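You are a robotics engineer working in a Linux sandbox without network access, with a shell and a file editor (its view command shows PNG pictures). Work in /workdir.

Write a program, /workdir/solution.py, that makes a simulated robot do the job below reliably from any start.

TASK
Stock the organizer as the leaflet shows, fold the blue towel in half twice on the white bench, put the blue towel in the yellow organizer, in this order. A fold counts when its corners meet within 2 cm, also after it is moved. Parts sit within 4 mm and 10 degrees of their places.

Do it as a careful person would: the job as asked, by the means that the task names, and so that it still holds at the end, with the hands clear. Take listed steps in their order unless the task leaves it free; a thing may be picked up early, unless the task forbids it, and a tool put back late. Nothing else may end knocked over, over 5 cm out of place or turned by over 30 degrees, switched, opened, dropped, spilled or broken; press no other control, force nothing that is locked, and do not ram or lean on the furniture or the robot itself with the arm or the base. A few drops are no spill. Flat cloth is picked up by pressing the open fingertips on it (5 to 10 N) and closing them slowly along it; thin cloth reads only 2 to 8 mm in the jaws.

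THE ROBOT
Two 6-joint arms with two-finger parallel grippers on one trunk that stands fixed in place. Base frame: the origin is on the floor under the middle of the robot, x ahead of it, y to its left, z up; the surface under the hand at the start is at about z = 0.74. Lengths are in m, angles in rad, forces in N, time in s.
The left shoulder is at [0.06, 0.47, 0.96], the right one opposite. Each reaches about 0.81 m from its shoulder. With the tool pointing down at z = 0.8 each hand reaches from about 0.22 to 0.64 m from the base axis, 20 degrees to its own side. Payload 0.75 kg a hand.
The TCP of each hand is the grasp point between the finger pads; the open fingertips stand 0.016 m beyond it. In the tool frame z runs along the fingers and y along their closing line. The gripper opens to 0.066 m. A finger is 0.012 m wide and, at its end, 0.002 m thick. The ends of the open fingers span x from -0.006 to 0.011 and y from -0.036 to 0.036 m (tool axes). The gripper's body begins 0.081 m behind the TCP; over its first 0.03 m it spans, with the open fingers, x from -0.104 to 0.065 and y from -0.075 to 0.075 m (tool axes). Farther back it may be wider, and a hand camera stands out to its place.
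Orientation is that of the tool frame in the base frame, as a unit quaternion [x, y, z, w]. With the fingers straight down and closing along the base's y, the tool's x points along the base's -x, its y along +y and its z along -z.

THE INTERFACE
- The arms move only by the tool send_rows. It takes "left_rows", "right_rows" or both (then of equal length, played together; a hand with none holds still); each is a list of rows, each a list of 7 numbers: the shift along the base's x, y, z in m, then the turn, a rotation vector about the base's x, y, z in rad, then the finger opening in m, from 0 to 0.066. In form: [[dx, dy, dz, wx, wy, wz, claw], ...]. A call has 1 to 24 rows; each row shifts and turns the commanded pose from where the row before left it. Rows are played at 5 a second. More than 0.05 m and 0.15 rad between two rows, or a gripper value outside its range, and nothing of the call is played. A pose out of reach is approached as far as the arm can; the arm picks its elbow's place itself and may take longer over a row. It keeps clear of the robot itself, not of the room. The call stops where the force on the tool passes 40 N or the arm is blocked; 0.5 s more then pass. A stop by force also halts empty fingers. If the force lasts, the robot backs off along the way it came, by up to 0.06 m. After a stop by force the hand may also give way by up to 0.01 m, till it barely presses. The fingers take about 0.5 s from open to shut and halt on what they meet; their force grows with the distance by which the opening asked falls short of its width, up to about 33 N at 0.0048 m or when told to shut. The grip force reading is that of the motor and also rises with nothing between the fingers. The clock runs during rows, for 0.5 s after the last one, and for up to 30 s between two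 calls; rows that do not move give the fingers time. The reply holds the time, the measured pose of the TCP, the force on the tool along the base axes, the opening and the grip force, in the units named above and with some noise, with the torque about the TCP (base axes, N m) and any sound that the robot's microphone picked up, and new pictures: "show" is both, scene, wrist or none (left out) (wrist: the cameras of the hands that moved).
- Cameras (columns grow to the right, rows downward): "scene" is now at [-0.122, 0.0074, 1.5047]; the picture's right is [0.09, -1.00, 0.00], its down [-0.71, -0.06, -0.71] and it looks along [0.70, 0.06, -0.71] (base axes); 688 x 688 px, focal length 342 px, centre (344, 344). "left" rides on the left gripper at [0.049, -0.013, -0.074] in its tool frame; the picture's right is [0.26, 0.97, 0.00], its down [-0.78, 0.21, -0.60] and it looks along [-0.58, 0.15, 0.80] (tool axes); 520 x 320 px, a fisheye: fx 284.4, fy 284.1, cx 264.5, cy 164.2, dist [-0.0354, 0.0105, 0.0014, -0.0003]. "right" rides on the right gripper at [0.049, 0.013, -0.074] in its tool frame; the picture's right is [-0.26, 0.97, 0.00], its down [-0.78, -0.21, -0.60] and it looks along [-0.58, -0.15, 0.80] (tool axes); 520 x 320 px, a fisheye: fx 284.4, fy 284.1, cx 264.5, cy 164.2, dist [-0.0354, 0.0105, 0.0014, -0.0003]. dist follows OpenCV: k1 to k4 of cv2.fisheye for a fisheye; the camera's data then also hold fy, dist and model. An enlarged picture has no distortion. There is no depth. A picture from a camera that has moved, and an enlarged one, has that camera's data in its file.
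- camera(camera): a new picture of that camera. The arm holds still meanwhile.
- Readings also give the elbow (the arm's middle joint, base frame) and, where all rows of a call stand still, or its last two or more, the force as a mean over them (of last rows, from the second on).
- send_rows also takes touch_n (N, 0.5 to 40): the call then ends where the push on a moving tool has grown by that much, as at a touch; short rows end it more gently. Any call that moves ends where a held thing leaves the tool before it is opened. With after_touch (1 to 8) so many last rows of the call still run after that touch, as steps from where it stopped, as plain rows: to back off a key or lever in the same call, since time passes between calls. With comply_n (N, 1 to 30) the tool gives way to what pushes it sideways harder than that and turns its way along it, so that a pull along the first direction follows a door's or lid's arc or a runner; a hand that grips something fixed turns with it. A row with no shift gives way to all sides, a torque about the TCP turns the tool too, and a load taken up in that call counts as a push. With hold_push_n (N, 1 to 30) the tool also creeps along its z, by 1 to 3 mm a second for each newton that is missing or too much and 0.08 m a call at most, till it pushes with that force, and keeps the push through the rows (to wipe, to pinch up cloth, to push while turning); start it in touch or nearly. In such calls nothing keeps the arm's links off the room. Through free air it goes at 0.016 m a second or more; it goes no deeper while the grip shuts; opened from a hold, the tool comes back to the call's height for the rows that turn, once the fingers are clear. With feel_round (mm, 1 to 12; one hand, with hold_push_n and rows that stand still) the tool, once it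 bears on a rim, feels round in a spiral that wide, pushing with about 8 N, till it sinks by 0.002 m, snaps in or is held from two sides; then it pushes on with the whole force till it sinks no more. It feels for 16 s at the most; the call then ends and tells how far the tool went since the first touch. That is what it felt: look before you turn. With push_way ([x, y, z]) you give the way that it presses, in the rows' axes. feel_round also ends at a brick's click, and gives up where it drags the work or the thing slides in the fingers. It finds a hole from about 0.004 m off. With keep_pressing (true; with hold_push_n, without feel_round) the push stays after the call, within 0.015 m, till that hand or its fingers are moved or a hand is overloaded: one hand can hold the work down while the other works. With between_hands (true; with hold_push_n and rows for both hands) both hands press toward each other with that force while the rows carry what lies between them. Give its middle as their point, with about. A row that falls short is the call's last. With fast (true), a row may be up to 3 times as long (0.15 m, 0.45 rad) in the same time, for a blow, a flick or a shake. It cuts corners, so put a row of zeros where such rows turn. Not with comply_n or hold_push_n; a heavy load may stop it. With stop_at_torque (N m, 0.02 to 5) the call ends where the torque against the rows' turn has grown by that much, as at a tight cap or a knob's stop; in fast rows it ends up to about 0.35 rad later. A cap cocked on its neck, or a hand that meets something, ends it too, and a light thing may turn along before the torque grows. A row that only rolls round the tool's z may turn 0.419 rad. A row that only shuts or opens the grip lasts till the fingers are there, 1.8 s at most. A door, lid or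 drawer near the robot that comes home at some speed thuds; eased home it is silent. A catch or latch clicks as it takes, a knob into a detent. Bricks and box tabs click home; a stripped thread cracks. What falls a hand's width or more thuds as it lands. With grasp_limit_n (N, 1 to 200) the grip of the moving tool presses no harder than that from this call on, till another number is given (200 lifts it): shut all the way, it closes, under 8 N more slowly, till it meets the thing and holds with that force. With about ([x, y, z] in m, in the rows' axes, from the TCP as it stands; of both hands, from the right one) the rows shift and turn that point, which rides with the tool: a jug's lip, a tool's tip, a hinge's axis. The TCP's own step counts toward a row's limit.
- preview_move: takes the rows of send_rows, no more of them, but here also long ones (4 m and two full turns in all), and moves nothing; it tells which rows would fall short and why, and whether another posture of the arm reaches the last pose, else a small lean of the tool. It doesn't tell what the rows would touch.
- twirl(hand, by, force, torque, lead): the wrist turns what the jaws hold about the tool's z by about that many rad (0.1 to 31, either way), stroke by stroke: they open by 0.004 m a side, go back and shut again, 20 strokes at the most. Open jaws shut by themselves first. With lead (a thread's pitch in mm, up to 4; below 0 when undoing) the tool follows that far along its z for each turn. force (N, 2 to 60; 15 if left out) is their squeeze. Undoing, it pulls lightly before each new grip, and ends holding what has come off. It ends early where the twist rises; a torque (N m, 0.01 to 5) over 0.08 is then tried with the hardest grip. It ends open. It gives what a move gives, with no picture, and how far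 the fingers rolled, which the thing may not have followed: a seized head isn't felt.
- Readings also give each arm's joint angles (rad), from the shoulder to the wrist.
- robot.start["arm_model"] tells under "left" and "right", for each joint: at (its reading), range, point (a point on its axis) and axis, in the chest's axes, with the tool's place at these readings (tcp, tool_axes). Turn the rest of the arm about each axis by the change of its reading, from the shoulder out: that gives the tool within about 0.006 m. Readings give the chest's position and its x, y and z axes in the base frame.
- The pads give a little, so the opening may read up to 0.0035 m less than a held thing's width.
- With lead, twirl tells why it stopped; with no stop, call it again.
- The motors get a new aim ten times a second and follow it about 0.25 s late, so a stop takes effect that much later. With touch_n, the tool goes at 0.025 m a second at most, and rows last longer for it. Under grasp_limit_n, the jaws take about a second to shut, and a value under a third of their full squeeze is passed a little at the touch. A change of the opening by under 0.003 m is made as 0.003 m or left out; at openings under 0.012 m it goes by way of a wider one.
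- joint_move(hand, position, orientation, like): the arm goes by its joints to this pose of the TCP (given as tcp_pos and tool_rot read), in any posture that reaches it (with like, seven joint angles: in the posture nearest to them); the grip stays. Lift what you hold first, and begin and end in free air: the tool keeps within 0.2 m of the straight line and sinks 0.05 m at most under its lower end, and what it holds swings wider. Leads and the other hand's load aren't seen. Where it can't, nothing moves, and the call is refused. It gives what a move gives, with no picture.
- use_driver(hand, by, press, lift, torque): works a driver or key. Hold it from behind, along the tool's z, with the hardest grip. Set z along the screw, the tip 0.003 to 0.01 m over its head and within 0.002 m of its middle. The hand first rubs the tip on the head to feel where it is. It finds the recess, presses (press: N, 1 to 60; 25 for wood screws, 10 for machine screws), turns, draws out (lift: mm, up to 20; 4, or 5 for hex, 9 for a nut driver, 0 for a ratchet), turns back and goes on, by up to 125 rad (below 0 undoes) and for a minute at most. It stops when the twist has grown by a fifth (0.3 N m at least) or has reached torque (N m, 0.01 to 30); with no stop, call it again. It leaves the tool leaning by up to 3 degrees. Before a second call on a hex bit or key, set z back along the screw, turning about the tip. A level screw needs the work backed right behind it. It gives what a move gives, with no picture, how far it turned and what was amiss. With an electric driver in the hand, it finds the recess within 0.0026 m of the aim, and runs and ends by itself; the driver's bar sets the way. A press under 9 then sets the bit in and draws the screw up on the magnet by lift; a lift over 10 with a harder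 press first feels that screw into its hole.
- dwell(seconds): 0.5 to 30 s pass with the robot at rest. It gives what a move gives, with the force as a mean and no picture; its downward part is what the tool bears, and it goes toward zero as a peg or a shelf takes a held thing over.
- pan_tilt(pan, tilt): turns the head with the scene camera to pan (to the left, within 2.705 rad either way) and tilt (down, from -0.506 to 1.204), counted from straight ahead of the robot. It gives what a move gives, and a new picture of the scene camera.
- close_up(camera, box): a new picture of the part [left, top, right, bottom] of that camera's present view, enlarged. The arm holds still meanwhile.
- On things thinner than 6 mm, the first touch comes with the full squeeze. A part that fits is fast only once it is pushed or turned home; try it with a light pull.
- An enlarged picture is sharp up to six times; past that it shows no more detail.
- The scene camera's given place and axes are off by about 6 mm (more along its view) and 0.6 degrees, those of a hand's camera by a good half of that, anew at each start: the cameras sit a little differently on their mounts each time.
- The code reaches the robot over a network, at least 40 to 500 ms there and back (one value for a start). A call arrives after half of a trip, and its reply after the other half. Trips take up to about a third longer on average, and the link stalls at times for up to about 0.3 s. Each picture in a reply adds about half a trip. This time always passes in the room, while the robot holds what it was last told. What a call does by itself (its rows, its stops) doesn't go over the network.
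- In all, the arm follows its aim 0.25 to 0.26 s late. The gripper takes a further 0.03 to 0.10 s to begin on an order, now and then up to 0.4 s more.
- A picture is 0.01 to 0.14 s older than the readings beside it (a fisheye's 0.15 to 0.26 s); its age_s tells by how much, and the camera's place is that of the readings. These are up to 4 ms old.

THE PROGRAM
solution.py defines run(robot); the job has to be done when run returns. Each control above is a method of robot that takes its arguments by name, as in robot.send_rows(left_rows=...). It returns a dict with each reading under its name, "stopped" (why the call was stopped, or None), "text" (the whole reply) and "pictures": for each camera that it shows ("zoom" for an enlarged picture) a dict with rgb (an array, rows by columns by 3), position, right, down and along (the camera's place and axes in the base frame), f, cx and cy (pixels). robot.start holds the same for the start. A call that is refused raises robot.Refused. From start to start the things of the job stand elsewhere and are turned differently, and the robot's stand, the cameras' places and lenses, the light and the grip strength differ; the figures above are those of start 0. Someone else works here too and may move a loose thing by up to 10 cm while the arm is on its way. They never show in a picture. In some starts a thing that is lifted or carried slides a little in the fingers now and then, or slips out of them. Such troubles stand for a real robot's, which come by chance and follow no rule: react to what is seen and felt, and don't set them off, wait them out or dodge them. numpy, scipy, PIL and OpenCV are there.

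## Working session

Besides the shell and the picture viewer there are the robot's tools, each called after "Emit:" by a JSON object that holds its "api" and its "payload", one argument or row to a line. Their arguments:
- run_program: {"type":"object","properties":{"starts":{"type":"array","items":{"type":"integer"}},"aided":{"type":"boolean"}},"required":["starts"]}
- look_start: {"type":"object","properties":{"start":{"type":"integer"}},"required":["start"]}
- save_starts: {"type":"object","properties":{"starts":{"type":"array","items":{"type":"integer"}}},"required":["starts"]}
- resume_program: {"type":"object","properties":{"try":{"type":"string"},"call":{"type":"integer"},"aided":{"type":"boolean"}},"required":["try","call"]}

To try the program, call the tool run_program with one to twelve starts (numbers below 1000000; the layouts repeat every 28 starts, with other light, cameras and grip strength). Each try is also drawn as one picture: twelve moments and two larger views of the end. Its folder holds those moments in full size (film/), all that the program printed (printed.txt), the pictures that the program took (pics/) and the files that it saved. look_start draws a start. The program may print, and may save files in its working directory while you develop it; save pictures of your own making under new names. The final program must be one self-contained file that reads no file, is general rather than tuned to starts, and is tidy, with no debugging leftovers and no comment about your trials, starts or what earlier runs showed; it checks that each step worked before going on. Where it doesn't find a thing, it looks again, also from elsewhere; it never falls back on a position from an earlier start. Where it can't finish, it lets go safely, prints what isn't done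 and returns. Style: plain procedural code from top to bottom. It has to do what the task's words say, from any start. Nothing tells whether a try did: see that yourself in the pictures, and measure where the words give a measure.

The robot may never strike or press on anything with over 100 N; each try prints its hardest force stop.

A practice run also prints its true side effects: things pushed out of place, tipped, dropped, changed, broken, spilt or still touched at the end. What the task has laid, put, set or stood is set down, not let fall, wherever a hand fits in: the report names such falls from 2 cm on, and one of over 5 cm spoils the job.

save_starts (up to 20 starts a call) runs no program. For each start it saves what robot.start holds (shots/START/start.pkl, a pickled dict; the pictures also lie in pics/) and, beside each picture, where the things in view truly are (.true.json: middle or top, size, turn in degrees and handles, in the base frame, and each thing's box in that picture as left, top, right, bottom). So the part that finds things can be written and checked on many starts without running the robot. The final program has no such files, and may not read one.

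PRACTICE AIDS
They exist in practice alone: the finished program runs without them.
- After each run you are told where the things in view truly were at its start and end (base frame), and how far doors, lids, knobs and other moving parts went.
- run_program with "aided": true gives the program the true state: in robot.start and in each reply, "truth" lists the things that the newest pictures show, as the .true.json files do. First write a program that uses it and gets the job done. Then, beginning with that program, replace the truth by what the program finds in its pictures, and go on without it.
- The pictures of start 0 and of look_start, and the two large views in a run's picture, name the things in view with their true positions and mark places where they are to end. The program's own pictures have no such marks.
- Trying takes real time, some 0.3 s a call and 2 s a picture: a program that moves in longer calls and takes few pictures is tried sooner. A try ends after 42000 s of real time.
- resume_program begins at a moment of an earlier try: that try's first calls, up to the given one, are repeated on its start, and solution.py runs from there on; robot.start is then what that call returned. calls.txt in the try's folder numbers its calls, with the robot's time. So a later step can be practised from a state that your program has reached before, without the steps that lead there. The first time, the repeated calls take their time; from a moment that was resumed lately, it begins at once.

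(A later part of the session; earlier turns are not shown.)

```bash
cd /workdir/dev; sed -n '331,$p' p5_towel.py
```

```text
def gather(robot, grips, push):
    """Pinches up a ridge midway between each hand's fingertips. Shut in one go, they take a lower layer too."""
    press_down(robot, grips, 0.001)
    bear_down(robot, grips, push)
    for _ in range(3):
        t0 = TRUTH['time']  #dev
        reply = send(robot, {hand: [ARM[hand]['read']] * 2 for hand in grips}, {hand: [0] for hand in grips})
        log('    shut %.1f' % (TRUTH['time'] - t0), *[(mm(tips(hand) - grip['pose'][0] - grip['pose'][1] @ ARM[hand]['tip']), ARM[hand]['width'], int(ARM[hand]['force'][2])) for hand, grip in grips.items()])
        if not reply['stopped']:
            break
    for hand in grips:
        ARM[hand]['slack'][1], ARM[hand]['grip'] = 1, 0
    raise_tips(robot, grips, 0.008)


def gather_twofold(robot, hand, grip, push):
    """Pinches up both layers, once more if the fingers close too far. Tells whether they hold enough."""
    for again in (False, True):
        if again:
            hold_still(robot, hand, [0.012, grip['opening']])
        gather(robot, {hand: grip}, push)
        log('   seed', hand, gathers(), [ARM[hand]['width'] for hand in ARM])
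        if ARM[hand]['width'] > 0.0017:
            return True
    return False


def clear_of_other(hand, pose):
    return all(hands_gap(pose, tcp(other)) > 0.015 for other in ARM if other != hand and holds_cloth(other))


def grip_yaw(hand, corner, turn, across=False):
    """The yaw for taking a corner that is then turned by so much, closing along its middle line or across it. Or None."""
    point, options = at(corner['point'] + (0.024 if across else 0.008) * corner['inward'], CLOTH), []
    outward = bearing(point - SHOULDER[hand])
    for skew in (0, 0.25, -0.25) + (0.5, -0.5) * across:
        for half in (0, np.pi):
            yaw = outward + wrap(bearing(corner['inward']) + np.pi / 2 * (not across) + skew + half - outward)
            pose = level_tips(hand, point, yaw, most=0.8 if across else 0.5)
            twist = max(abs(yaw - outward), abs(yaw + turn - outward))
            if pose is not None and twist < 2.6 and clear_of_other(hand, pose):
                options.append((effort(hand, pose) + abs(skew) + 0.1 * twist, yaw))
    return min(options, default=(0, None))[1]


def can_take(hand, corner, turn):
    free = room_at(corner['point']) > 0.01 and organizer_gap(corner['point']) > 0.035
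    return ((free or beyond_tray(corner['point'] + 0.03 * corner['inward']) < -0.025)
            and any(grip_yaw(hand, corner, turn, across) is not None for across in (False, True)))


def nip(robot, hand, corner, turn):
    """Takes a corner by its tip, with one finger on the cloth and the other pressed on the bench just outside it."""
    corner, yaw = dict(corner), grip_yaw(hand, corner, turn)
    if yaw is None:
        return False
    side = np.sign(heading(yaw + np.pi / 2) @ corner['inward'])
    for bite in (0.026, 0.03):
        middle = bite * corner['inward'] - (bite + 0.01) / 2 * side * heading(yaw + np.pi / 2)
        pose = level_tips(hand, at(corner['point'] + middle, CLOTH), yaw, most=0.56)
        grip = {'pose': pose, 'yaw': yaw, 'opening': bite + 0.01, 'drift': (0, 0)}
        seen = None if pose is None else corner_in(hover(robot, {hand: grip})[hand], corner)
        if seen is None:
            log('   nip: not seen', hand, pose is None)
            break
        log('   nip', hand, 'seen', mm(seen - corner['point']), 'effort %.2f' % effort(hand, pose), nearest_true(at(seen, CLOTH)))
        grip['pose'] = rolled((pose[0] + at(seen - corner['point'], 0), pose[1]), yaw, 0.05 * side)
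        grip['inner'] = side
        if close_on_cloth(robot, {hand: grip}, step=0.013):
            return True
        corner['point'] = seen
    return False


def pinch(robot, hand, corner, turn, inset=0.026, opening=OPEN):
    """Takes a corner with a finger on either side of it."""
    yaw = grip_yaw(hand, corner, turn, across=True)
    pose = None if yaw is None else level_tips(hand, at(corner['point'] + inset * corner['inward'], CLOTH), yaw)
    if pose is None:
        return False
    log('   pinch', hand, 'effort %.2f' % effort(hand, pose), nearest_true(at(corner['point'], CLOTH)))
    grip = {'pose': pose, 'yaw': yaw, 'opening': opening, 'drift': (0, 0)}
    seen = corner_in(hover(robot, {hand: grip})[hand], corner)
    if seen is not None:
        grip['pose'] = pose[0] + at(seen - corner['point'], 0), pose[1]
    return close_on_cloth(robot, {hand: grip}, step=0.01)


def take_corner(robot, hand, corner, turn):
    if nip(robot, hand, corner, turn) or pinch(robot, hand, corner, turn) or pinch(robot, hand, corner, turn, 0.036):
        return True
    TOWEL['missed'].append(corner['point'])
    return False


def take_top_corner(robot, hand, corner, turn):
    """Takes only the uppermost layer at a corner, if it can."""
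    return pinch(robot, hand, corner, turn, 0.03, 0.04) or take_corner(robot, hand, corner, turn)


def cloth_path(hand, points):
    """The poses that bring the holding fingertips to these points (x, y, z, yaw, lean, pitch), as far as they reach."""
    path = [tcp(hand)]
    for point in np.array(points):
        outward = bearing(point[:3] - SHOULDER[hand])
        pose = reaching(hand, point[:3], np.clip(point[3], outward - 2.6, outward + 2.6), *point[4:], tip=ARM[hand]['tip'])
        if pose is None: log('    OUT OF REACH', hand, point)  #dev
        path.append(pose or path[-1])
    return path[1:]


def lead_cloth(robot, ways, step=0.03):
    """Leads the held cloth through each hand's points (x, y, z, yaw and maybe lean and pitch). Tells whether all of them still hold it."""
    starts = {hand: [*tips(hand), ARM[hand]['yaw'], ARM[hand]['lean'], ARM[hand]['pitch']] for hand in ways}
    ways = {hand: np.array([starts[hand]] + [[*point, *starts[hand][len(point):]] for point in way]) for hand, way in ways.items()}
    lengths = np.max([norm(np.diff(way, axis=0) * [1, 1, 1, 0.2, 0.2, 0.2]) for way in ways.values()], axis=0)
    along = np.r_[0, np.cumsum(lengths + 1e-6)]
    shares, paths = np.linspace(0, along[-1], int(along[-1] / step) + 2)[1:], {}
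    for hand, way in ways.items():
        paths[hand] = cloth_path(hand, np.column_stack([np.interp(shares, along, column) for column in way.T]))
        ARM[hand]['yaw'], ARM[hand]['lean'], ARM[hand]['pitch'] = way[-1, 3:]
    follow_on(robot, paths)
    return all(map(holds_cloth, ways))


def smooth_out(robot, hands):
    """Sets the held corners down where they are and lets go, stroking those that are held by their tips outward."""
    for _ in range(2):
        if max(abs(tips(hand)[2] - CLOTH - 0.004) for hand in hands) > 0.003:
            lead_cloth(robot, {hand: [[*tips(hand)[:2], CLOTH + 0.004, ARM[hand]['yaw']]] for hand in hands}, 0.012)
    send(robot, {hand: [ARM[hand]['read']] * 2 for hand in hands}, {hand: [0.012 if ARM[hand]['inner'] else 0.05] for hand in hands})
    ends = {hand: tips(hand)[:2] - 0.019 * ARM[hand]['inner'] * heading(ARM[hand]['yaw'] + np.pi / 2) for hand in hands if ARM[hand]['inner']}
    if ends:
        lead_cloth(robot, {hand: [[*end, CLOTH + z, ARM[hand]['yaw']] for z in (0.003, -0.003)] for hand, end in ends.items()}, 0.007)
    leave_cloth(robot, hands)


def shove(robot, point, end, turn, level=CLOTH):
    """Presses the open fingertips on the towel and slides and turns it with them. Tells whether a hand reaches."""
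    shares = np.linspace(0, 1, int(max(norm(end - point) / 0.02, abs(turn) / 0.1)) + 2)

    def path(hand, yaw, shares):
        return [level_tips(hand, at(point + share * (end - point), level), yaw + share * turn) for share in shares]

    options = []
    for hand in ARM:
        for yaw in bearing((point + end) / 2 - SHOULDER[hand][:2]) - turn / 2 + np.linspace(-1.2, 1.2, 9):
            poses = path(hand, yaw, np.linspace(0, 1, 7))
            if all(pose is not None for pose in poses):
                options.append((max(effort(hand, pose) for pose in poses), hand, yaw))
    if not options:
        return False
    _, hand, yaw = min(options)
    poses = [pose for pose in path(hand, yaw, shares) if pose is not None]
    grips = {hand: {'pose': (poses[0][0] + 0.002 * UP, poses[0][1]), 'yaw': yaw, 'opening': OPEN}}
    hover(robot, grips)
    press_down(robot, grips)
    lower = min(tips(hand)[2] - level - 0.002, 0.01) * UP
    follow(robot, {hand: [(position + lower, axes) for position, axes in poses[:1] + poses]}, hold_push_n=14, push_way=[0, 0, -1])
    log('   shoved', hand, mm(tcp(hand)[0] - poses[-1][0]), mm(turn_between(poses[-1][1], tcp(hand)[1])), ARM[hand]['force'])
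    leave_cloth(robot, [hand])
    TOWEL['middle'] = end
    return True


def hands_gap(left, right):
    points = gripper_points(0.03)[::3]
    return cKDTree(left[0] + points @ left[1].T).query(right[0] + points @ right[1].T)[0].min()


def wheel(robot, middle, axis, half, place, turn):
    """Presses a hand on each end of the towel, so far from its middle along the heading axis,
    and slides and turns it with both, keeping it taut. Tells whether they reach."""
    def path(hand, yaw, count):
        return [reaching(hand, at(middle + share * (place - middle) + SIDE[hand] * (half + min(0.03 * share, 0.007)) * heading(axis + share * turn),
                                  CLOTH), yaw + share * turn, most=0.9) for share in np.linspace(0, 1, count)]

    options = {hand: [(yaw, path(hand, yaw, 6)) for yaw in axis + np.arange(-4, 4) * np.pi / 4] for hand in ARM}
    options = {hand: [(yaw, poses) for yaw, poses in found if None not in poses and abs(yaw_of(hand, poses[-1]) - yaw_of(hand, poses[0]) - turn) < 1]
               for hand, found in options.items()}
    choices = [(min(min(map(hands_gap, left, right)), 0.06) - 0.01 * max(effort('left', pose) for pose in left)
                - 0.01 * max(effort('right', pose) for pose in right) - 0.002 * (abs(yaw_of('left', left[0])) + abs(yaw_of('right', right[0]) - 1)), a, b)
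               for a, left in options['left'] for b, right in options['right'] if min(map(hands_gap, left, right)) > 0.025]
    if not choices:
        return False
    yaws = dict(zip(ARM, max(choices)[1:]))
    paths = {hand: path(hand, yaw, int(max(norm(place - middle) / 0.02, abs(turn) / 0.1)) + 4) for hand, yaw in yaws.items()}
    log('   wheel', max(choices), axis, turn)
    grips = {hand: {'pose': (poses[0][0] + 0.002 * UP, poses[0][1]), 'yaw': yaws[hand], 'opening': 0} for hand, poses in paths.items()}
    hover(robot, grips, None)
    press_down(robot, grips)
    follow(robot, {hand: [(position + min(tips(hand)[2] - CLOTH - 0.002, 0.01) * UP, axes) for position, axes in poses[:1] * 2 + poses]
                   for hand, poses in paths.items()}, hold_push_n=8, push_way=[0, 0, -1])
    log('   wheeled', *[(mm(tcp(hand)[0] - paths[hand][-1][0]), ARM[hand]['force']) for hand in ARM])
    leave_cloth(robot, list(ARM))
    TOWEL['middle'] = place
    return True


# ---------------------------------------------------------------- pulling the towel open

def room_at(points):
    """How far points are inside the free part of the bench."""
    return np.min([bench_margin(points), organizer_gap(points), leaflet_gap(points)], axis=0)


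def worth_trying(outline):
    """The outline's corners other than the ends of a fold, those counting less where a grip has failed."""
    return [dict(corner, quality=corner['quality'] * 0.2 ** sum(norm(corner['point'] - point) < 0.03 for point in TOWEL['missed']))
            for corner in outline_corners(outline) if TOWEL['loose'] is None or corner['inward'] @ heading(TOWEL['loose']) < -0.4]


def within_reach(hand, points):
    return (0.2 < norm(points - SHOULDER[hand][:2])) & (norm(points - SHOULDER[hand][:2]) < 0.655)


def trail(body, way, lengths):
    """A flat thing is dragged by a point, its middle lying at body from there. Returns its turn and its travel."""
    arm = 1.2 * norm(body)
    before = wrap(bearing(-body) - way)
    after = 2 * np.arctan(np.tan(before / 2) * np.exp(-lengths / arm))
    return after - before, lengths + arm * np.log(np.cos(before / 2) ** 2 / np.cos(after / 2) ** 2)


def possible_drags(hand, hull, centre, corner):
    """For each drag by this corner that the room allows: its end, the towel's turn and the towel's travel."""
    point, lengths, drags = corner['point'], np.arange(0.04, 0.5, 0.025), []
    least = min(room_at(hull).min() - 0.02, 0.0)
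    for way in bearing(point - centre) + np.radians(np.arange(-90, 91, 10)):
        turns, travels = trail(centre - point, way, lengths)
        ends = point + lengths[:, None] * heading(way)
        hulls = ends[:, None] + (hull - point) @ np.swapaxes(rot_z(turns), 1, 2)[:, :2, :2]
        fine = (room_at(hulls).min(1) > least) & (room_at(ends) > 0.035) & within_reach(hand, ends) & (organizer_gap(ends) > 0.055)
        for k in range(np.argmin(np.r_[fine, False])):
            drags.append({'hand': hand, 'corner': corner, 'end': ends[k], 'turn': turns[k], 'travel': travels[k],
                          'way': way, 'hull': hulls[k], 'body': centre - point})
    return drags


def carried(drag, points):
    return drag['end'] + (points - drag['corner']['point']) @ rot_z(drag['turn'])[:2, :2].T


def plan_drag(outline):
    """The drag that pulls out the most cloth or brings a corner to the right hand, also counting the next one. Or None."""
    hull = cv2.approxPolyDP(cv2.convexHull(outline.astype(np.float32)), 0.006, True)[:, 0].astype(float)
    centre, corners = centre_of(outline), worth_trying(outline)
    for corner in corners:
        out = unit(corner['point'] - centre)
        corner['short'] = max(np.hypot(SHORT, LONG) - np.ptp(hull @ out), 0)
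        corner['fresh'] = 1 / (1 + 3 * sum(weight * max(out @ way, 0) ** 4 for way, weight in TOWEL['drags']))

    def gain(drag):
        corner, right = drag['corner'], SHOULDER['right'][:2]
        spread = min(drag['travel'], 1.6 * corner['short'] + 0.02, 0.28)
        handed = ramp(norm(drag['end'] - right), 0.68, 0.6) - ramp(norm(corner['point'] - right), 0.68, 0.6)
        return corner['quality'] * corner['fresh'] * (spread + 0.25 * max(handed, 0)) * (1 - 0.25 * abs(drag['turn']))

    best = (0, None)
    for corner in corners:
        hand = next((hand for hand in ARM if can_take(hand, corner, 0)), None)
        drags = sorted(possible_drags(hand, hull, centre, corner) if hand else [], key=lambda drag: -gain(drag))
        for drag in drags[:6] + drags[6::12]:
            later = [0]
            for other in corners:
                moved = dict(other, point=carried(drag, other['point']))
                if other is not corner and other['quality'] > 0.25 and within_reach('left', moved['point']) and room_at(moved['point']) > 0.01:
                    later += map(gain, possible_drags('left', drag['hull'], carried(drag, centre), moved))
            score = gain(drag) + 0.3 * max(later) + 0.1 * min(room_at(drag['hull']).min(), 0)
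            if score > best[0]:
                best = (score, drag)
    return best[1]


def drag_towel(robot, drag):
    """Drags the towel low over the bench by a corner, which pulls out what is tucked under."""
    hand, corner = drag['hand'], drag['corner']
    if not take_corner(robot, hand, corner, drag['turn']):
        return
    start, way = tips(hand)[:2], []
    length = norm(drag['end'] - start)
    for gone in np.linspace(0, length, 8)[1:]:
        way.append([*(start + gone * unit(drag['end'] - start)), CLOTH + min(0.014, 0.004 + 0.2 * (length - gone)),
                    ARM[hand]['yaw'] + trail(drag['body'], drag['way'], gone)[0]])
    lead_cloth(robot, {hand: way})
    smooth_out(robot, [hand])
    TOWEL.update(middle=carried(drag, corner['point'] + drag['body']), missed=[],
                 drags=[(rot_z(drag['turn'])[:2, :2] @ way, 0.6 * weight) for way, weight in TOWEL['drags'] + [(-unit(drag['body']), 1.6)]])


# ---------------------------------------------------------------- spreading the towel

def turn_for(pair):
    return wrap(np.pi / 2 - bearing(pair['left']['point'] - pair['right']['point']))


def best_pair(outline):
    """The two corners, one for each hand, that most likely are the ends of one edge. Returns that likelihood too."""
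    corners, best = worth_trying(outline), (0, None)
    for pair in ({'right': right, 'left': left} for right in corners for left in corners if left is not right):
        edge, turn = bearing(pair['left']['point'] - pair['right']['point']), turn_for(pair)
        angles = np.array([wrap(edge - bearing(pair['right']['inward'])), wrap(bearing(pair['left']['inward']) - edge - np.pi)])
        square = np.exp(-np.sum(((angles * np.sign(angles.sum()) - np.pi / 4) / 0.55) ** 2))
        score = (np.sqrt(pair['left']['quality'] * pair['right']['quality']) * (0.25 + 0.75 * square) * (1 - 0.1 * abs(turn))
                 * np.interp(edge_length(pair), [0.18, 0.27, 0.305, 0.32, 0.34, 0.36], [0, 1, 1, 0.8, 0.8, 0])
                 * np.prod([ramp(norm(pair[hand]['point'] - SHOULDER[hand][:2]), 0.95, 0.58) for hand in ARM]))
        if score > best[0] and abs(turn) < 1.9 and all(can_take(hand, pair[hand], turn) for hand in ARM):
            best = (score, pair)
    return best


def corner_again(robot, corner):
    """The corner as it lies now that the towel may have been shifted."""
    outline = towel_outline(scene_zoom(robot, at(corner['point'], CLOTH), 0.25))
    alike = [other for other in (outline_corners(outline) if outline is not None else [])
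             if other['inward'] @ corner['inward'] > 0.7 and norm(other['point'] - corner['point']) < 0.07]
    return min(alike, key=lambda other: norm(other['point'] - corner['point']), default=corner)


def take_anywhere(robot, outline, take):
    """Takes the towel with one hand, by its best corner if one can be reached."""
    corners = sorted(worth_trying(outline), key=lambda corner: -corner['quality'])
    for hand in ARM:
        for corner in corners:
            if corner['quality'] > 0.1 and can_take(hand, corner, 0):
                return take(robot, hand, corner, 0)
    inside = outline[::10] + 0.03 * unit(centre_of(outline) - outline[::10])
    for hand in ARM:
        for point in inside[np.argsort(-room_at(inside))]:
            yaw = bearing(point - SHOULDER[hand][:2])
            pose = level_tips(hand, at(point, CLOTH + 0.003), yaw)
            if (pose is not None and (room_at(point) > 0.02 or beyond_tray(point) < -0.04)
                    and all(norm(point - missed) > 0.03 for missed in TOWEL['missed'])):
                grips = {hand: {'pose': pose, 'yaw': yaw, 'opening': OPEN, 'drift': (0, 0)}}
                hover(robot, grips)
                TOWEL['missed'].append(point)
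                return close_on_cloth(robot, grips, step=0.013)
    if not TOWEL['missed']:
        raise GiveUp('the towel lies out of reach')
    TOWEL['missed'].clear()


def take_end(robot, hand, way):
    """Takes the corner of the towel that lies farthest along a way, while the other hand holds on.
    Returns where the towel ends, or None if that is too near the other hand."""
    def turn(corner):
        return turn_for({hand: corner, other: held})

    other, outline = 'left' if hand == 'right' else 'right', look_at_towel(robot)
    end, held = outline[np.argmax(outline @ way)], {'point': tips(other)[:2]}
    snap('end', [(end + 0.05 * way, end)])
    if norm(end - held['point']) < 0.14:
        return None
    corners = [corner for corner in outline_corners(outline) if (end - corner['point']) @ way < 0.04 and can_take(hand, corner, turn(corner))]
    if corners:
        best = max(corners, key=lambda corner: corner['point'] @ way + 0.04 * corner['quality'])
        take_corner(robot, hand, best, turn(best))
    return end


def fold_corner():
    """Where the towel's near right corner is to lie for folding."""
    x = max(TOP['edges'][0] + 0.04, 0.3)
    return np.array([x, max(organizer_corners()[:, 1].max() + 0.04, np.interp(x, [0.3, 0.4], [0.01, -0.04]))])


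def hang_out(robot, hand, x, y):
    """Lifts the towel by one hand till it hangs free over a place, which leaves a true corner lowest,
    and lays that end out toward the other hand. Tells whether the hand still holds it."""
    start, yaw = tips(hand), ARM[hand]['yaw']
    end = -0.5 * SIDE[hand] + np.clip(yaw + 0.5 * SIDE[hand], -1.2, 1.2)
    ARM[hand].update(lean=0, pitch=0)
    stand_aside(robot)
    lead_cloth(robot, {hand: [[*start[:2], max(start[2], BENCH + 0.12), yaw], [x, max(start[1], y - 0.1), BENCH + 0.35, end],
                              [x, y, BENCH + 0.46, end]]}, 0.04)
    note(robot.dwell(seconds=1))
    TOWEL['middle'] = np.array([x + 0.05, y + 0.1 * SIDE[hand]])
    return lead_cloth(robot, {hand: [[x, y + SIDE[hand] * out, BENCH + z, end] for out, z in ((0.045, 0.39), (0.17, 0.24), (0.2, 0.2))]})


def span():
    return norm(tips('left') - tips('right'))


def lead_edge(robot, stations, width, y, step=0.03):
    """Carries the edge held by both hands through stations (x, z over the bench), square to the robot, so wide and about y."""
    edge = tips('left') - tips('right')
    start = np.r_[(tips('left') + tips('right')) / 2, norm(edge[:2]), wrap(bearing(edge) - np.pi / 2)]
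    goals = np.array([[x, y, BENCH + z, width, 0] for x, z in stations])
    states = np.vstack([np.linspace(start, goals[0], 7)[1:], goals[1:]])
    return lead_cloth(robot, {hand: [[*(state[:2] + SIDE[hand] * state[3] / 2 * heading(state[4] + np.pi / 2)), state[2],
                                      ARM[hand]['yaw'] + state[4] - start[4]] for state in states] for hand in ARM}, step)


def hang_taut(robot, widest):
    """Lifts the towel by both hands and parts them till it holds them back. Tells whether they still hold it."""
    def part(step):
        before = span()
        lead_cloth(robot, {'left': [[*(tips('left') + [0, step, 0]), ARM['left']['yaw']]]}, 0.008)
        log('     part', mm(span()), mm(span() - before))
        return span() - before

    (near, right), width, gains = fold_corner(), np.clip(span() - 0.01, 0.2, 0.29), [0.015]
    level = max(BENCH + 0.08, *(tips(hand)[2] for hand in ARM))
    if (lead_cloth(robot, {hand: [[*tips(hand)[:2], level, ARM[hand]['yaw']]] for hand in ARM})
            and lead_edge(robot, [(near, 0.33)], width, right + 0.012 + width / 2, 0.04)):
        while span() < widest and np.mean(gains[-2:]) > 0.0122:
            gains.append(part(0.015))
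        part(-0.006)
    log('   taut', mm(span()), [ARM[hand]['width'] for hand in ARM], *[nearest_true(tips(hand)) for hand in ARM])
    wide(robot, 'taut')
    return all(map(holds_cloth, ARM))


def near_edge(y):
    return (TOP['edges'][0] - TOP['inward'][0, 1] * y) / TOP['inward'][0, 0]


def gap_in_front():
    """Whether cloth can hang down between the robot and the bench."""
    return near_edge(0.15) > 0.228


def lay_over_edge(robot, hang, width, y, beyond, pitch=0):
    """Lowers the end of what hangs so long from the hands in front of the bench, if there is a gap, and draws it onto the bench
    till the hands are so far beyond its edge. So it comes to lie smooth, with nothing tucked under. With the left fingers
    pitched back, the layers between them bend less and stay even. Tells whether both hands still hold it."""
    edge = max(near_edge(y), 0.25)
    x, rest = (max(edge - 0.055, 0.215), hang - 0.06) if gap_in_front() else (0.24, hang + 0.01)
    end = min(edge + beyond, 0.045 + np.sqrt(0.73 ** 2 - (y - width / 2 + 0.47) ** 2))
    lead_edge(robot, [(x + 0.04, max(hang + 0.005, rest)), (x - 0.005, max(hang + 0.005, rest))], width, y)
    if pitch:
        lead_cloth(robot, {'left': [[*tips('left'), ARM['left']['yaw'], ARM['left']['lean'], pitch]]})
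    note(robot.dwell(seconds=0.6))
    lead_edge(robot, [(x, rest)], width, y, 0.02)
    TOWEL['middle'] = np.array([end - hang / 2, y])
    return lead_edge(robot, [(edge + 0.25 * rest, 0.82 * rest), (min(edge + 0.68 * rest, end - 0.06), 0.45 * rest + 0.01),
                             (min(edge + rest, end - 0.04), 0.035), (end - 0.025, 0.016), (end, 0.01)], width, y, 0.025)


def lay_corners(robot, hands):
    """Lets go of the far corners of the towel."""
    for hand in hands:
        ARM[hand]['inner'] = abs(ARM[hand]['inner']) * np.sign(heading(ARM[hand]['yaw'] + np.pi / 2) @ [-1, -SIDE[hand]])
    smooth_out(robot, hands)


def holders(robot):
    """The hands that hold the towel. One that has lost it opens and rises."""
    for hand in ARM:
        if 'tip' in ARM[hand] and not holds_cloth(hand):
            let_go(robot, [hand])
    return list(filter(holds_cloth, ARM))


def lies_crosswise(robot):
    """Whether the towel's edge toward the robot is a long one."""
    outline = look_at_towel(robot)
    across = outline[np.abs(outline[:, 0] - outline[:, 0].min() - 0.09) < 0.002, 1]
    snap('laid %.0f' % (1e3 * np.ptp(across) if len(across) else 0))
    return len(across) > 1 and np.ptp(across) > 0.32


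def spread_towel(robot):
    """Goes from any hold on the towel to the two corners of a short edge, and lays it out with them far from the robot.
    Held by one point, its lowest corner is the opposite one. Laid out by these two or by a long edge, the corner
    that comes nearest on the right shares a short edge with that in the right hand."""
    opposite, shift = False, np.zeros(2)
    for _ in range(7):
        hands = holders(robot)
        if hands:
            TOWEL.update(loose=None, missed=[], drags=[], fresh=False)
        if len(hands) == 1:
            other, opposite = 'right' if hands == ['left'] else 'left', True
            place = fold_corner() + [0.06, 0.08 + 0.04 * SIDE[other]]
            end = take_end(robot, other, heading(SIDE[other] * np.pi / 2)) if hang_out(robot, hands[0], *(place + shift)) else None
            if end is None:
                break
            shift = np.clip(shift + place - end, -0.08, 0.04) * (not holds_cloth(other))
        elif hands and hang_taut(robot, 0.38 if opposite else 0.312):
            width, opposite = span(), False
            diagonal = width > 0.328
            hang, beyond = (0.25, 0.29) if diagonal else (LONG - 0.01, LONG + 0.012)
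            if lay_over_edge(robot, hang, width, fold_corner()[1] + 0.012 + width / 2, beyond):
                if not diagonal and not lies_crosswise(robot):
                    return lay_corners(robot, list(ARM))
                lay_corners(robot, ['left'])
                take_end(robot, 'left', heading(-2.75))
    hands = holders(robot)
    if hands:
        lead_cloth(robot, {hand: [[*(fold_corner() + [0.16, 0.2 + 0.14 * SIDE[hand]]), BENCH + 0.02, ARM[hand]['yaw']]] for hand in hands})
        smooth_out(robot, hands)


def pull_clear(robot, outline):
    """Draws a towel that hangs over the bench's near edge or lies close to the organizer into the free. Tells whether it did."""
    middle, gap = centre_of(outline), organizer_gap(outline).min()
    aside, hanging = 0.06 - max(gap, 0.01) if gap < 0.035 else 0, np.sum(outline[:, 0] < TOP['edges'][0] + 0.012) > 12
    ahead = min(room_at(outline[outline[:, 0] > middle[0]] + [0.07, aside]).min() + 0.06, 0.07, LONG + 0.035 - np.ptp(outline[:, 0]))
    way = np.array([ahead * (ahead > 0.02 and hanging), aside])
    return way.any() and any(shove(robot, place, place + way, 0) for place in (middle + 0.08 * unit(way), middle))
```

```bash
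cd /workdir/dev; cat p6_fold.py; cat p7_main.py; cat e28.py
```

```text
# ---------------------------------------------------------------- folding the towel

# By the number of layers: how far from its sides the towel is pinched, and how far the hands part again as it hangs.
INSET, TAUT = {1: 0.016, 2: 0.02}, {1: 0.01, 2: 0.003}


def lies_as(outline, length, breadth):
    """The corners of the towel, if it lies flat, so long ahead and so broad across. Else None."""
    corners, missing, crooked = fit_sides(outline)
    log('   fit', length, breadth, corners is not None and (mm(side_lengths(corners)), mm(missing), mm(crooked), mm(corners[0])))
    flat = crooked < 0.008 and missing.max() < 0.016
    return corners if flat and np.abs(side_lengths(corners) - [breadth, length, breadth, length] - 0.003).max() < 0.0135 else None


def folded_once(robot):
    """The corners of the towel, if it lies folded in half with its ends meeting at the near side. Else None."""
    corners = lies_as(look_at_towel(robot), LONG / 2, SHORT)
    return corners if corners is not None and all(norm(spread_at(robot, corners, k)) < 0.015 for k in (0, 3)) else None


def folded_twice(robot):
    """Whether the towel lies folded in four with its corners meeting at the near left. Halves that lie askew widen the near side."""
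    corners = lies_as(look_at_towel(robot), SHORT / 2, LONG / 2)
    if corners is None:
        return False
    near, _, far, _ = side_lengths(corners)
    return norm(np.maximum(spread_at(robot, corners, 3), [near - far, 0])) < 0.0175


def side_grip(hand, point, along, opening, lean=0):
    """A hand's pinch on this point near the towel's side. Or None."""
    for yaw in bearing(-SIDE[hand] * along) + SIDE[hand] * np.array([0, 0.15, 0.3]):
        pose = level_tips(hand, at(point, CLOTH + 0.001), yaw, lean, 0.95)
        if pose is not None:
            return {'pose': pose, 'yaw': yaw, 'lean': np.arcsin(pose[1][:2, 2] @ heading(yaw)), 'opening': opening, 'drift': (0, 0)}
    return None


def flat_half(outline):
    """The middles of the towel's long sides, if it is spread lengthwise and its near or far half lies flat. Else None."""
    corners = sorted(outline_corners(outline), key=lambda corner: corner['point'][0])
    for pair in ({'right': right, 'left': left} for right in corners for left in corners if left is not right):
        inward = frame_of(pair)[1] * np.sign(frame_of(pair)[1] @ (centre_of(outline) - pair['right']['point']))
        within = LONG / 2 + 0.02 - (outline - pair['right']['point']) @ inward
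        if (abs(turn_for(pair)) > 0.5 or abs(edge_length(pair) - SHORT + 0.002) > 0.012 or within.min() > 0.1 - LONG / 2
                or area_of(outline) < (0.78 if inward[0] > 0 else 0.96) * SHORT * LONG):
            continue
        half = outline[within > 0]
        found, missing, crooked = fit_sides(np.vstack([half, half + 2 * within[within > 0, None] * inward]))
        ends = [0, 3] if inward[0] > 0 else [1, 2]
        log('   half', ends, mm(edge_length(pair)), crooked < 1 and (mm(missing[ends]), mm(crooked)), mm(np.ptp(within)))
        if crooked < 0.0075 and missing[ends].max() < 0.02:
            for hand, point in zip(('right', 'left'), found[ends]):
                side = outline[np.argmin(norm(outline - point - LONG / 2 * inward))]
                pair[hand] = {'point': point + (LONG / 2 + 0.002) * unit(side - point)}
            return pair
    return None


def middle_grips(pair, layers):
    """Both hands' pinches on the line between two points of the towel's sides, leaning apart as much as they need. Or None."""
    (along, ahead), best = frame_of(pair), (0.014, None)
    nearer = {'left': 0.001, 'right': 0.001 if layers == 1 else -0.003}
    for leans in ([(0, 0)], [(0.25, 0.6), (0.25, 0.72), (0.35, 0.72)])[layers - 1]:
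        grips = {hand: side_grip(hand, pair[hand]['point'] - SIDE[hand] * INSET[layers] * along - nearer[hand] * ahead, along, 0.05, lean)
                 for hand, lean in zip(('left', 'right'), leans)}
        gap = hands_gap(grips['left']['pose'], grips['right']['pose']) if all(grips.values()) else 0
        if best[0] < min(gap - 0.002, 0.018):
            best = (gap, grips)
    return best[1]


def fold_across(robot, pair, layers):
    """Lifts the towel by the line between the middles of its sides and lays both halves down with their ends toward the robot.
    Tells whether it did."""
    along, grips = frame_of(pair)[0], middle_grips(pair, layers)
    for hand, camera in hover(robot, grips).items():
        beyond = edge_in(camera, pair[hand]['point'], bearing(SIDE[hand] * along), CLOTH + 0.002 * (hand == 'right' and layers == 2))
        shift, (position, axes) = np.clip(beyond or 0, -0.006, 0.012) * SIDE[hand] * along, grips[hand]['pose']
        pair[hand]['point'], grips[hand]['pose'] = pair[hand]['point'] + shift, (position + at(shift, 0), axes)
    if layers == 2: log('  first', gathers(True))  #dev
    if layers == 1:
        gather(robot, grips, 12)
    elif gather_twofold(robot, 'left', grips['left'], 17):
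        gather_twofold(robot, 'right', grips['right'], 19)
    if not all(map(holds_cloth, ARM)):
        let_go(robot, [hand for hand in ARM if 'tip' in ARM[hand]], 0.05)
        return False
    if layers == 2: log('  gathered', gathers())  #dev
    log('   middle', layers, *[mm(tips(hand) - at(pair[hand]['point'], BENCH)) for hand in ARM], [round(float(ARM[hand]['lean']), 2) for hand in ARM], mm(span()), mm(edge_length(pair)), [ARM[hand]['width'] for hand in ARM])
    peek(robot, 'pinched%d' % layers, at_=at((pair['left']['point'] + pair['right']['point']) / 2, CLOTH), half=0.2)  #dev
    return lay_by_crease(robot, pair, (LONG if layers == 1 else SHORT) / 2 - 0.005, layers)


def lay_by_crease(robot, pair, hang, layers):
    """Lifts the towel, which the hands hold on the crease between two points, and lays it down with its ends toward the robot.
    Tells whether they held it to the end."""
    along, breadth = frame_of(pair)[0], edge_length(pair)
    width = breadth - 2 * INSET[layers] + TAUT[layers]
    beyond = hang + (0.12 if layers == 1 and not gap_in_front() else 0.03)
    ends = {hand: tips(hand)[:2] + SIDE[hand] * along * (width - span()) / 2 for hand in ARM}
    if not (lead_cloth(robot, {hand: [[*ends[hand], BENCH + z, bearing(-SIDE[hand] * along)] for z in (0.04, hang + 0.015)] for hand in ARM}, 0.025)
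            and lay_over_edge(robot, hang, width, fold_corner()[1] + breadth / 2, beyond, 0.45 * (layers - 1))):
        spread_towel(robot)
        return False
    log('LAID', layers, '-', spread4() if layers == 2 else mm(pair_gap()), true_gaps(), mm(span()), mm(width))
    peek(robot, 'landed%d' % layers, at_=at(TOWEL['middle'], CLOTH), half=0.2)
    open_along(robot, np.array([1, 0]))
    leave_cloth(robot, list(ARM))
    TOWEL['loose'] = np.pi if layers == 1 else 3 * np.pi / 4
    return True


def open_along(robot, way):
    """Opens both hands while they go on a little way, which leaves the cloth lying."""
    send(robot, {hand: [(share * at(0.012 * way, 0.004), DOWN) for share in (0, 0.2, 0.6, 1, 1)] for hand in ARM},
         {hand: [0.012, 0.035, 0.05, 0.06] for hand in ARM})


def curling(hand, point, inward, side, bite, roll, lean=0):
    """The grip on an edge: the finger on one side rests on the towel, the other comes up to it along the bench. Or None."""
    yaw, opening = wrap(bearing(inward) - side * np.pi / 2), bite + 0.014
    pose = level_tips(hand, at(point + (bite - opening / 2) * inward, CLOTH + 0.001), yaw, lean, 0.95)
    return pose and {'pose': rolled(pose, yaw, side * roll), 'yaw': yaw, 'lean': np.arcsin(pose[1][:2, 2] @ heading(yaw)), 'opening': opening,
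                     'drift': opening / 2 * inward}


def side_middles(corners):
    return {'right': {'point': corners[:2].mean(0)}, 'left': {'point': corners[2:].mean(0)}}


def fold_again(robot, corners):
    """Turns the folded towel so that its open side faces left, and folds it across. Tells whether it did."""
    axis = bearing(corners[3] + corners[2] - corners[0] - corners[1])
    for _ in range(4):
        if abs(axis) < 0.3 and middle_grips(side_middles(corners), 2) is not None:
            return fold_across(robot, side_middles(corners), 2)
        if not wheel(robot, corners.mean(0), axis, 0.1, fold_corner() + [SHORT / 2 - 0.03, LONG / 4 - 0.005], -axis - 0.03):
            break
        corners, TOWEL['loose'] = lies_as(look_at_towel(robot), SHORT, LONG / 2), np.pi / 2
        snap('turned'); log('  TURNED', true_gaps(), corners is not None)
        if corners is None:
            break
        axis = bearing(corners[1] + corners[2] - corners[0] - corners[3])
    return False


def open_towel(robot, outline):
    """Does one thing toward laying the towel flat: pulls it into the free, drags it by a corner, or spreads it from two corners or from one point."""
    (score, pair), share = best_pair(outline), area_of(outline) / (SHORT * LONG)
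    if share > 0.6 and score < 0.5 and TOWEL['pulls'] < 2 and pull_clear(robot, outline):
        snap('pull %.2f' % score)
        TOWEL['pulls'] += 1
        return
    TOWEL['tries'] += 1
    folded, hopeful = TOWEL['loose'] is not None, TOWEL['tries'] < 6 + 2 * (score > 0.4)
    enough = 0.2 if folded else max(0.28 * 0.75 ** len(TOWEL['drags']) * np.interp(share, [0.55, 0.8], [1, 0.4]), 0.1)
    draggable = not folded and (TOWEL['fresh'] or share > 0.45) and len(TOWEL['drags']) < 2 + 2 * TOWEL['fresh']
    drag = plan_drag(outline) if hopeful and score < enough and draggable else None
    if drag is not None:
        snap('drag %.2f' % score, [(drag['corner']['point'], drag['end'])])
        return drag_towel(robot, drag)
    take, TOWEL['pulls'] = take_top_corner if folded else take_corner, 0
    if hopeful and score > enough:
        snap('pair %.2f' % score, [(pair['right']['point'], pair['left']['point'])])
        if take(robot, 'right', pair['right'], turn_for(pair)) and not take(robot, 'left', corner_again(robot, pair['left']), turn_for(pair)):
            return smooth_out(robot, ['right'])
    else:
        snap('hang %.2f' % score)
        TOWEL['tries'] = 0
        take_anywhere(robot, outline, take)
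    spread_towel(robot)


def fold_towel(robot):
    """Opens the towel and folds it twice, till the folds come out right. Tells whether they did."""
    failed = 0
    while TOWEL['steps'] < 70:
        TOWEL['steps'] += 1
        outline = look_at_towel(robot)
        log('LOOK', 'area %.2f' % (area_of(outline) / (SHORT * LONG)))
        pair = flat_half(outline)
        if pair is None or middle_grips(pair, 1) is None or failed > 1:
            failed = 0
            open_towel(robot, outline)
            continue
        snap('fold')
        if not fold_across(robot, pair, 1):
            failed += 1
            if failed == 1:
                pull_clear(robot, look_at_towel(robot))
            continue
        corners = folded_once(robot)
        TOWEL['tries'] = TOWEL['tries'] + 2 if corners is None else 0
        snap('F1'); log('FOLD1', true_gaps(), corners is not None)
        if corners is not None and fold_again(robot, corners):
            good = folded_twice(robot)
            snap('F2'); log('FOLD2', spread4(), true_gaps(), good)
            if good:
                return True
    return False


# ---------------------------------------------------------------- putting the towel away

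TRAY, HALF_TRAY = np.array([0.055, 0]), np.array([0.106, 0.123])


def tray_entry():
    """The heading over the tray's nearest free wall, and how far that wall is from the tray's middle."""
    walls = ((-np.pi / 2, HALF_TRAY[1]), (np.pi, HALF_TRAY[0]), (np.pi / 2, HALF_TRAY[1]))
    return min(((wrap(ORGANIZER['pose'][2] + way), half) for way, half in walls), key=lambda wall: abs(wall[0] + np.pi / 2))


def turn_to(robot, outline, front, goal, place):
    """Shoves the folded towel to a place, with the side that faces the heading front toward the heading goal.
    Returns its outline and that side's heading."""
    for _ in range(3):
        middle, _, _, angle = box_of(outline)
        front += wrap(4 * (angle - front)) / 4
        turn = wrap(goal - front)
        if abs(turn) < 0.22 and norm(place - middle) < 0.035:
            break
        if not any(shove(robot, middle, middle + share * (place - middle), turn) for share in (1, 0.7, 0.4, 0)):
            shove(robot, middle, place, 0)
            turn = 0
        outline, front = look_at_towel(robot), front + turn
        log('  TURNED', true_gaps(), box_of(outline))
    return outline, front + wrap(4 * (box_of(outline)[3] - front)) / 4


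def crease_grip(point, front, bite=0.02, roll=0.2):
    return curling('right', point, -heading(front), 1, bite, roll)


def take_crease(robot, outline, front, bite, roll):
    """Takes the folded towel by the very edge of the crease that faces this heading. Tells whether it holds it."""
    middle, way = box_of(outline)[0], heading(front)
    point = middle + ((outline - middle) @ way)[np.abs(cross(way, outline - middle)) < 0.01].max() * way
    grip = crease_grip(point, front, bite, roll)
    beyond = grip and edge_in(hover(robot, {'right': grip})['right'], point, front, CLOTH + 0.005)
    log('   crease', beyond, bite, roll)
    grip = None if beyond is None else crease_grip(point + beyond * way, front, bite, roll)
    return grip is not None and close_on_cloth(robot, {'right': grip}, 8, 0.006, 0.002)


def draw_into_tray(robot, depth):
    """Draws the held towel, which is so deep, over the wall into the tray and lets go."""
    (entry, half), tray = tray_entry(), on_organizer(TRAY + [0.012, 0], 0)[:2]
    peek(robot, 'T1', ['right'])
    end = min(depth / 2 - 0.01, half - 0.045)
    stations = ((-half - 0.027, 0.8), (-0.05, 0.8), (end, 0.78), (end, FLOOR + 0.014))
    lead_cloth(robot, {'right': [[*tips('right')[:2], 0.785, ARM['right']['yaw']]]
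                       + [[*(tray + along * heading(entry)), z, entry + np.pi / 2] for along, z in stations]}, 0.012)
    peek(robot, 'T3', ['right'])
    let_go(robot, ['right'], 0.036)
    TOWEL.update(middle=tray, loose=entry + 3 * np.pi / 4)


def beyond_tray(outline):
    """How far the outline reaches over the tray's walls."""
    return (np.abs(in_organizer(outline) - TRAY) - HALF_TRAY).max()


def put_towel_in(robot):
    """Puts the folded towel, whose last crease faces ahead, in the tray. Tells whether it lies within the walls."""
    front, outline = 0, look_at_towel(robot)
    for bite, roll in ((0.02, 0.2), (0.024, 0.12), (0.028, 0.06), (0.028, 0.02)) * 2:
        (entry, half), tray, middle = tray_entry(), on_organizer(TRAY, 0)[:2], box_of(outline)[0]
        if beyond_tray(outline) < 0.006:
            return True
        if beyond_tray(middle[None]) < -0.03:
            shove(robot, middle, tray, 0, FLOOR + 0.002)
        else:
            if organizer_gap(outline).min() > -0.02:
                place = tray - (half + 0.125) * heading(entry)
                while crease_grip(place + 0.11 * heading(entry) + [0.02, 0.02], entry) is None and place[0] > 0.4:
                    place = place - [0.01, 0]
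                outline, front = turn_to(robot, outline, front, entry, place)
                snap('staged')
                TOWEL['loose'] = front + 3 * np.pi / 4
            front += wrap(4 * (box_of(outline)[3] - front)) / 4
            if take_crease(robot, outline, front, bite, roll):
                draw_into_tray(robot, np.ptp(outline @ heading(front)))
        outline = look_at_towel(robot)
        snap('T', mid=(0.52, -0.15)); log('PUT', true_gaps(), box_of(outline), mm(beyond_tray(outline)))
    return beyond_tray(outline) < 0.006


def folded_in_tray(robot):
    """Whether the towel's corners still meet."""
    outline = look_at_towel(robot)
    corners = fit_sides(outline)[0]
    if corners is None or not 0.85 < 4 * area_of(outline) / (SHORT * LONG) < 1.2:
        return False
    return norm(spread_at(robot, corners, np.argmax(corners @ heading(TOWEL['loose'])), FLOOR + 0.002)) < 0.0195


# ---------------------------------------------------------------- the job

def get_ready(robot):
    """Calibrates, learns the bench's colour and finds its edges. Returns the right hand's views of it."""
    cameras = calibrate(robot)
    follow(robot, {hand: line(hand, tcp(hand), (tcp(hand)[0] + 0.1 * UP, tool(0)), 0.045) for hand in ARM})
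    follow(robot, {hand: line(hand, tcp(hand), parked(hand), 0.045) for hand in ARM})
    WHITE.update(scene=white_of(SCENE['bench']), left=white_of(cameras['left']), right=white_of(cameras['right']))
    find_bench([read_view(camera, 'scene') for camera in SCENE['bench']])
    fingers = cv2.dilate(ARM['right']['fingers'].astype(np.uint8), np.ones((5, 5)))
    return [read_view(camera, 'right', fingers) for camera in cameras['right']]


def map_obstacles(robot):
    """Notes where the organizer stands now, and what the hands have to keep clear of while they handle the towel."""
    find_organizer_again(robot, ORGANIZER['pose'][:2])
    TOP['towel'] = False
    TOP['heights'] = widened(height_map(), 0.012)


def stow_towel(robot):
    """Folds the towel and puts it in the tray, and once more if it comes apart on the way. Tells whether it lies there folded."""
    map_obstacles(robot)
    while fold_towel(robot):
        map_obstacles(robot)
        inside = put_towel_in(robot)
        good = inside and folded_in_tray(robot)
        log('IN', inside, good, spread4())
        if good:
            return True
    return False


def let_go_safely(robot):
    """Lowers what the hands hold till it is borne, opens them and raises them."""
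    for hand, arm in ARM.items():
        if arm['grip'] == 0 and arm['width'] > 0.0008:
            position, axes = tcp(hand)
            move(robot, hand, at(position, min(position[2], WALL + TIP)), axes, 0.02, touch_n=12)
        if arm['grip'] < OPEN:
            hold_still(robot, hand, [min(arm['width'] + 0.015, OPEN)] * 2)
        if tcp(hand)[0][2] < BENCH + 0.15:
            lift(robot, hand, 0.1, 0.02)
        arm.pop('tip', None)
    for nipple in in_state('held'):
        nipple['state'] = 'lost'


def persevere(robot, step, *arguments):
    """Carries out a step, and after a trouble lets go and begins it anew. Returns its result, or None."""
    for _ in range(3):
        try:
            return step(robot, *arguments)
        except (GiveUp, robot.Refused, ValueError, IndexError) as trouble:
            print(f'Trouble in {step.__name__}: {trouble}')
            log('TROUBLE', __import__('traceback').format_exc())
            let_go_safely(robot)
    return None


def last_look(robot):
    """Takes the hands clear and sees whether the nipples still stand in their holes."""
    check_nipples(robot, look_over_bench(robot))


def run(robot):
    note(robot.start)
    stowed, in_place, way_back = False, True, []
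    hand_views = persevere(robot, get_ready)
    if hand_views is not None:
        persevere(robot, stock_organizer, hand_views)
    if 'pose' in ORGANIZER:
        log('STOCKED', len(in_state('seated'))); log_truth()
        persevere(robot, make_room, way_back)
        stowed = persevere(robot, stow_towel)
        in_place = persevere(robot, slide_back, way_back)
        persevere(robot, last_look)
    undone = [f'the {nipple["name"]} is not in its hole' for nipple in NIPPLES if nipple['state'] != 'seated']
    undone += ['the towel does not lie folded in the organizer'] * (not stowed)
    undone += ['the organizer is not back in its place'] * (not in_place)
    print('Not done: ' + '; '.join(undone) + '.' if undone else 'Done.')

SPAN = 1250
def run(robot):
    begin(robot); LIMIT[0] = TRUTH['time'] + SPAN
    try:
        make_room(robot, [])
        for n in NIPPLES: n.update(state='seated', middle=seat_of(n), axis=UP)
        TOP['towel'] = False; TOP['heights'] = widened(height_map(), 0.012)
        while fold_towel(robot):
            if LIMIT[0] - TRUTH['time'] < 60: LIMIT[0] = TRUTH['time'] + 60
            ok = put_towel_in(robot); log('IN', ok, ok and folded_in_tray(robot), spread4())
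            if LIMIT[0] - TRUTH['time'] < 250: break
    except GiveUp as e: log('GIVEUP', e)
    look_away(robot)
```

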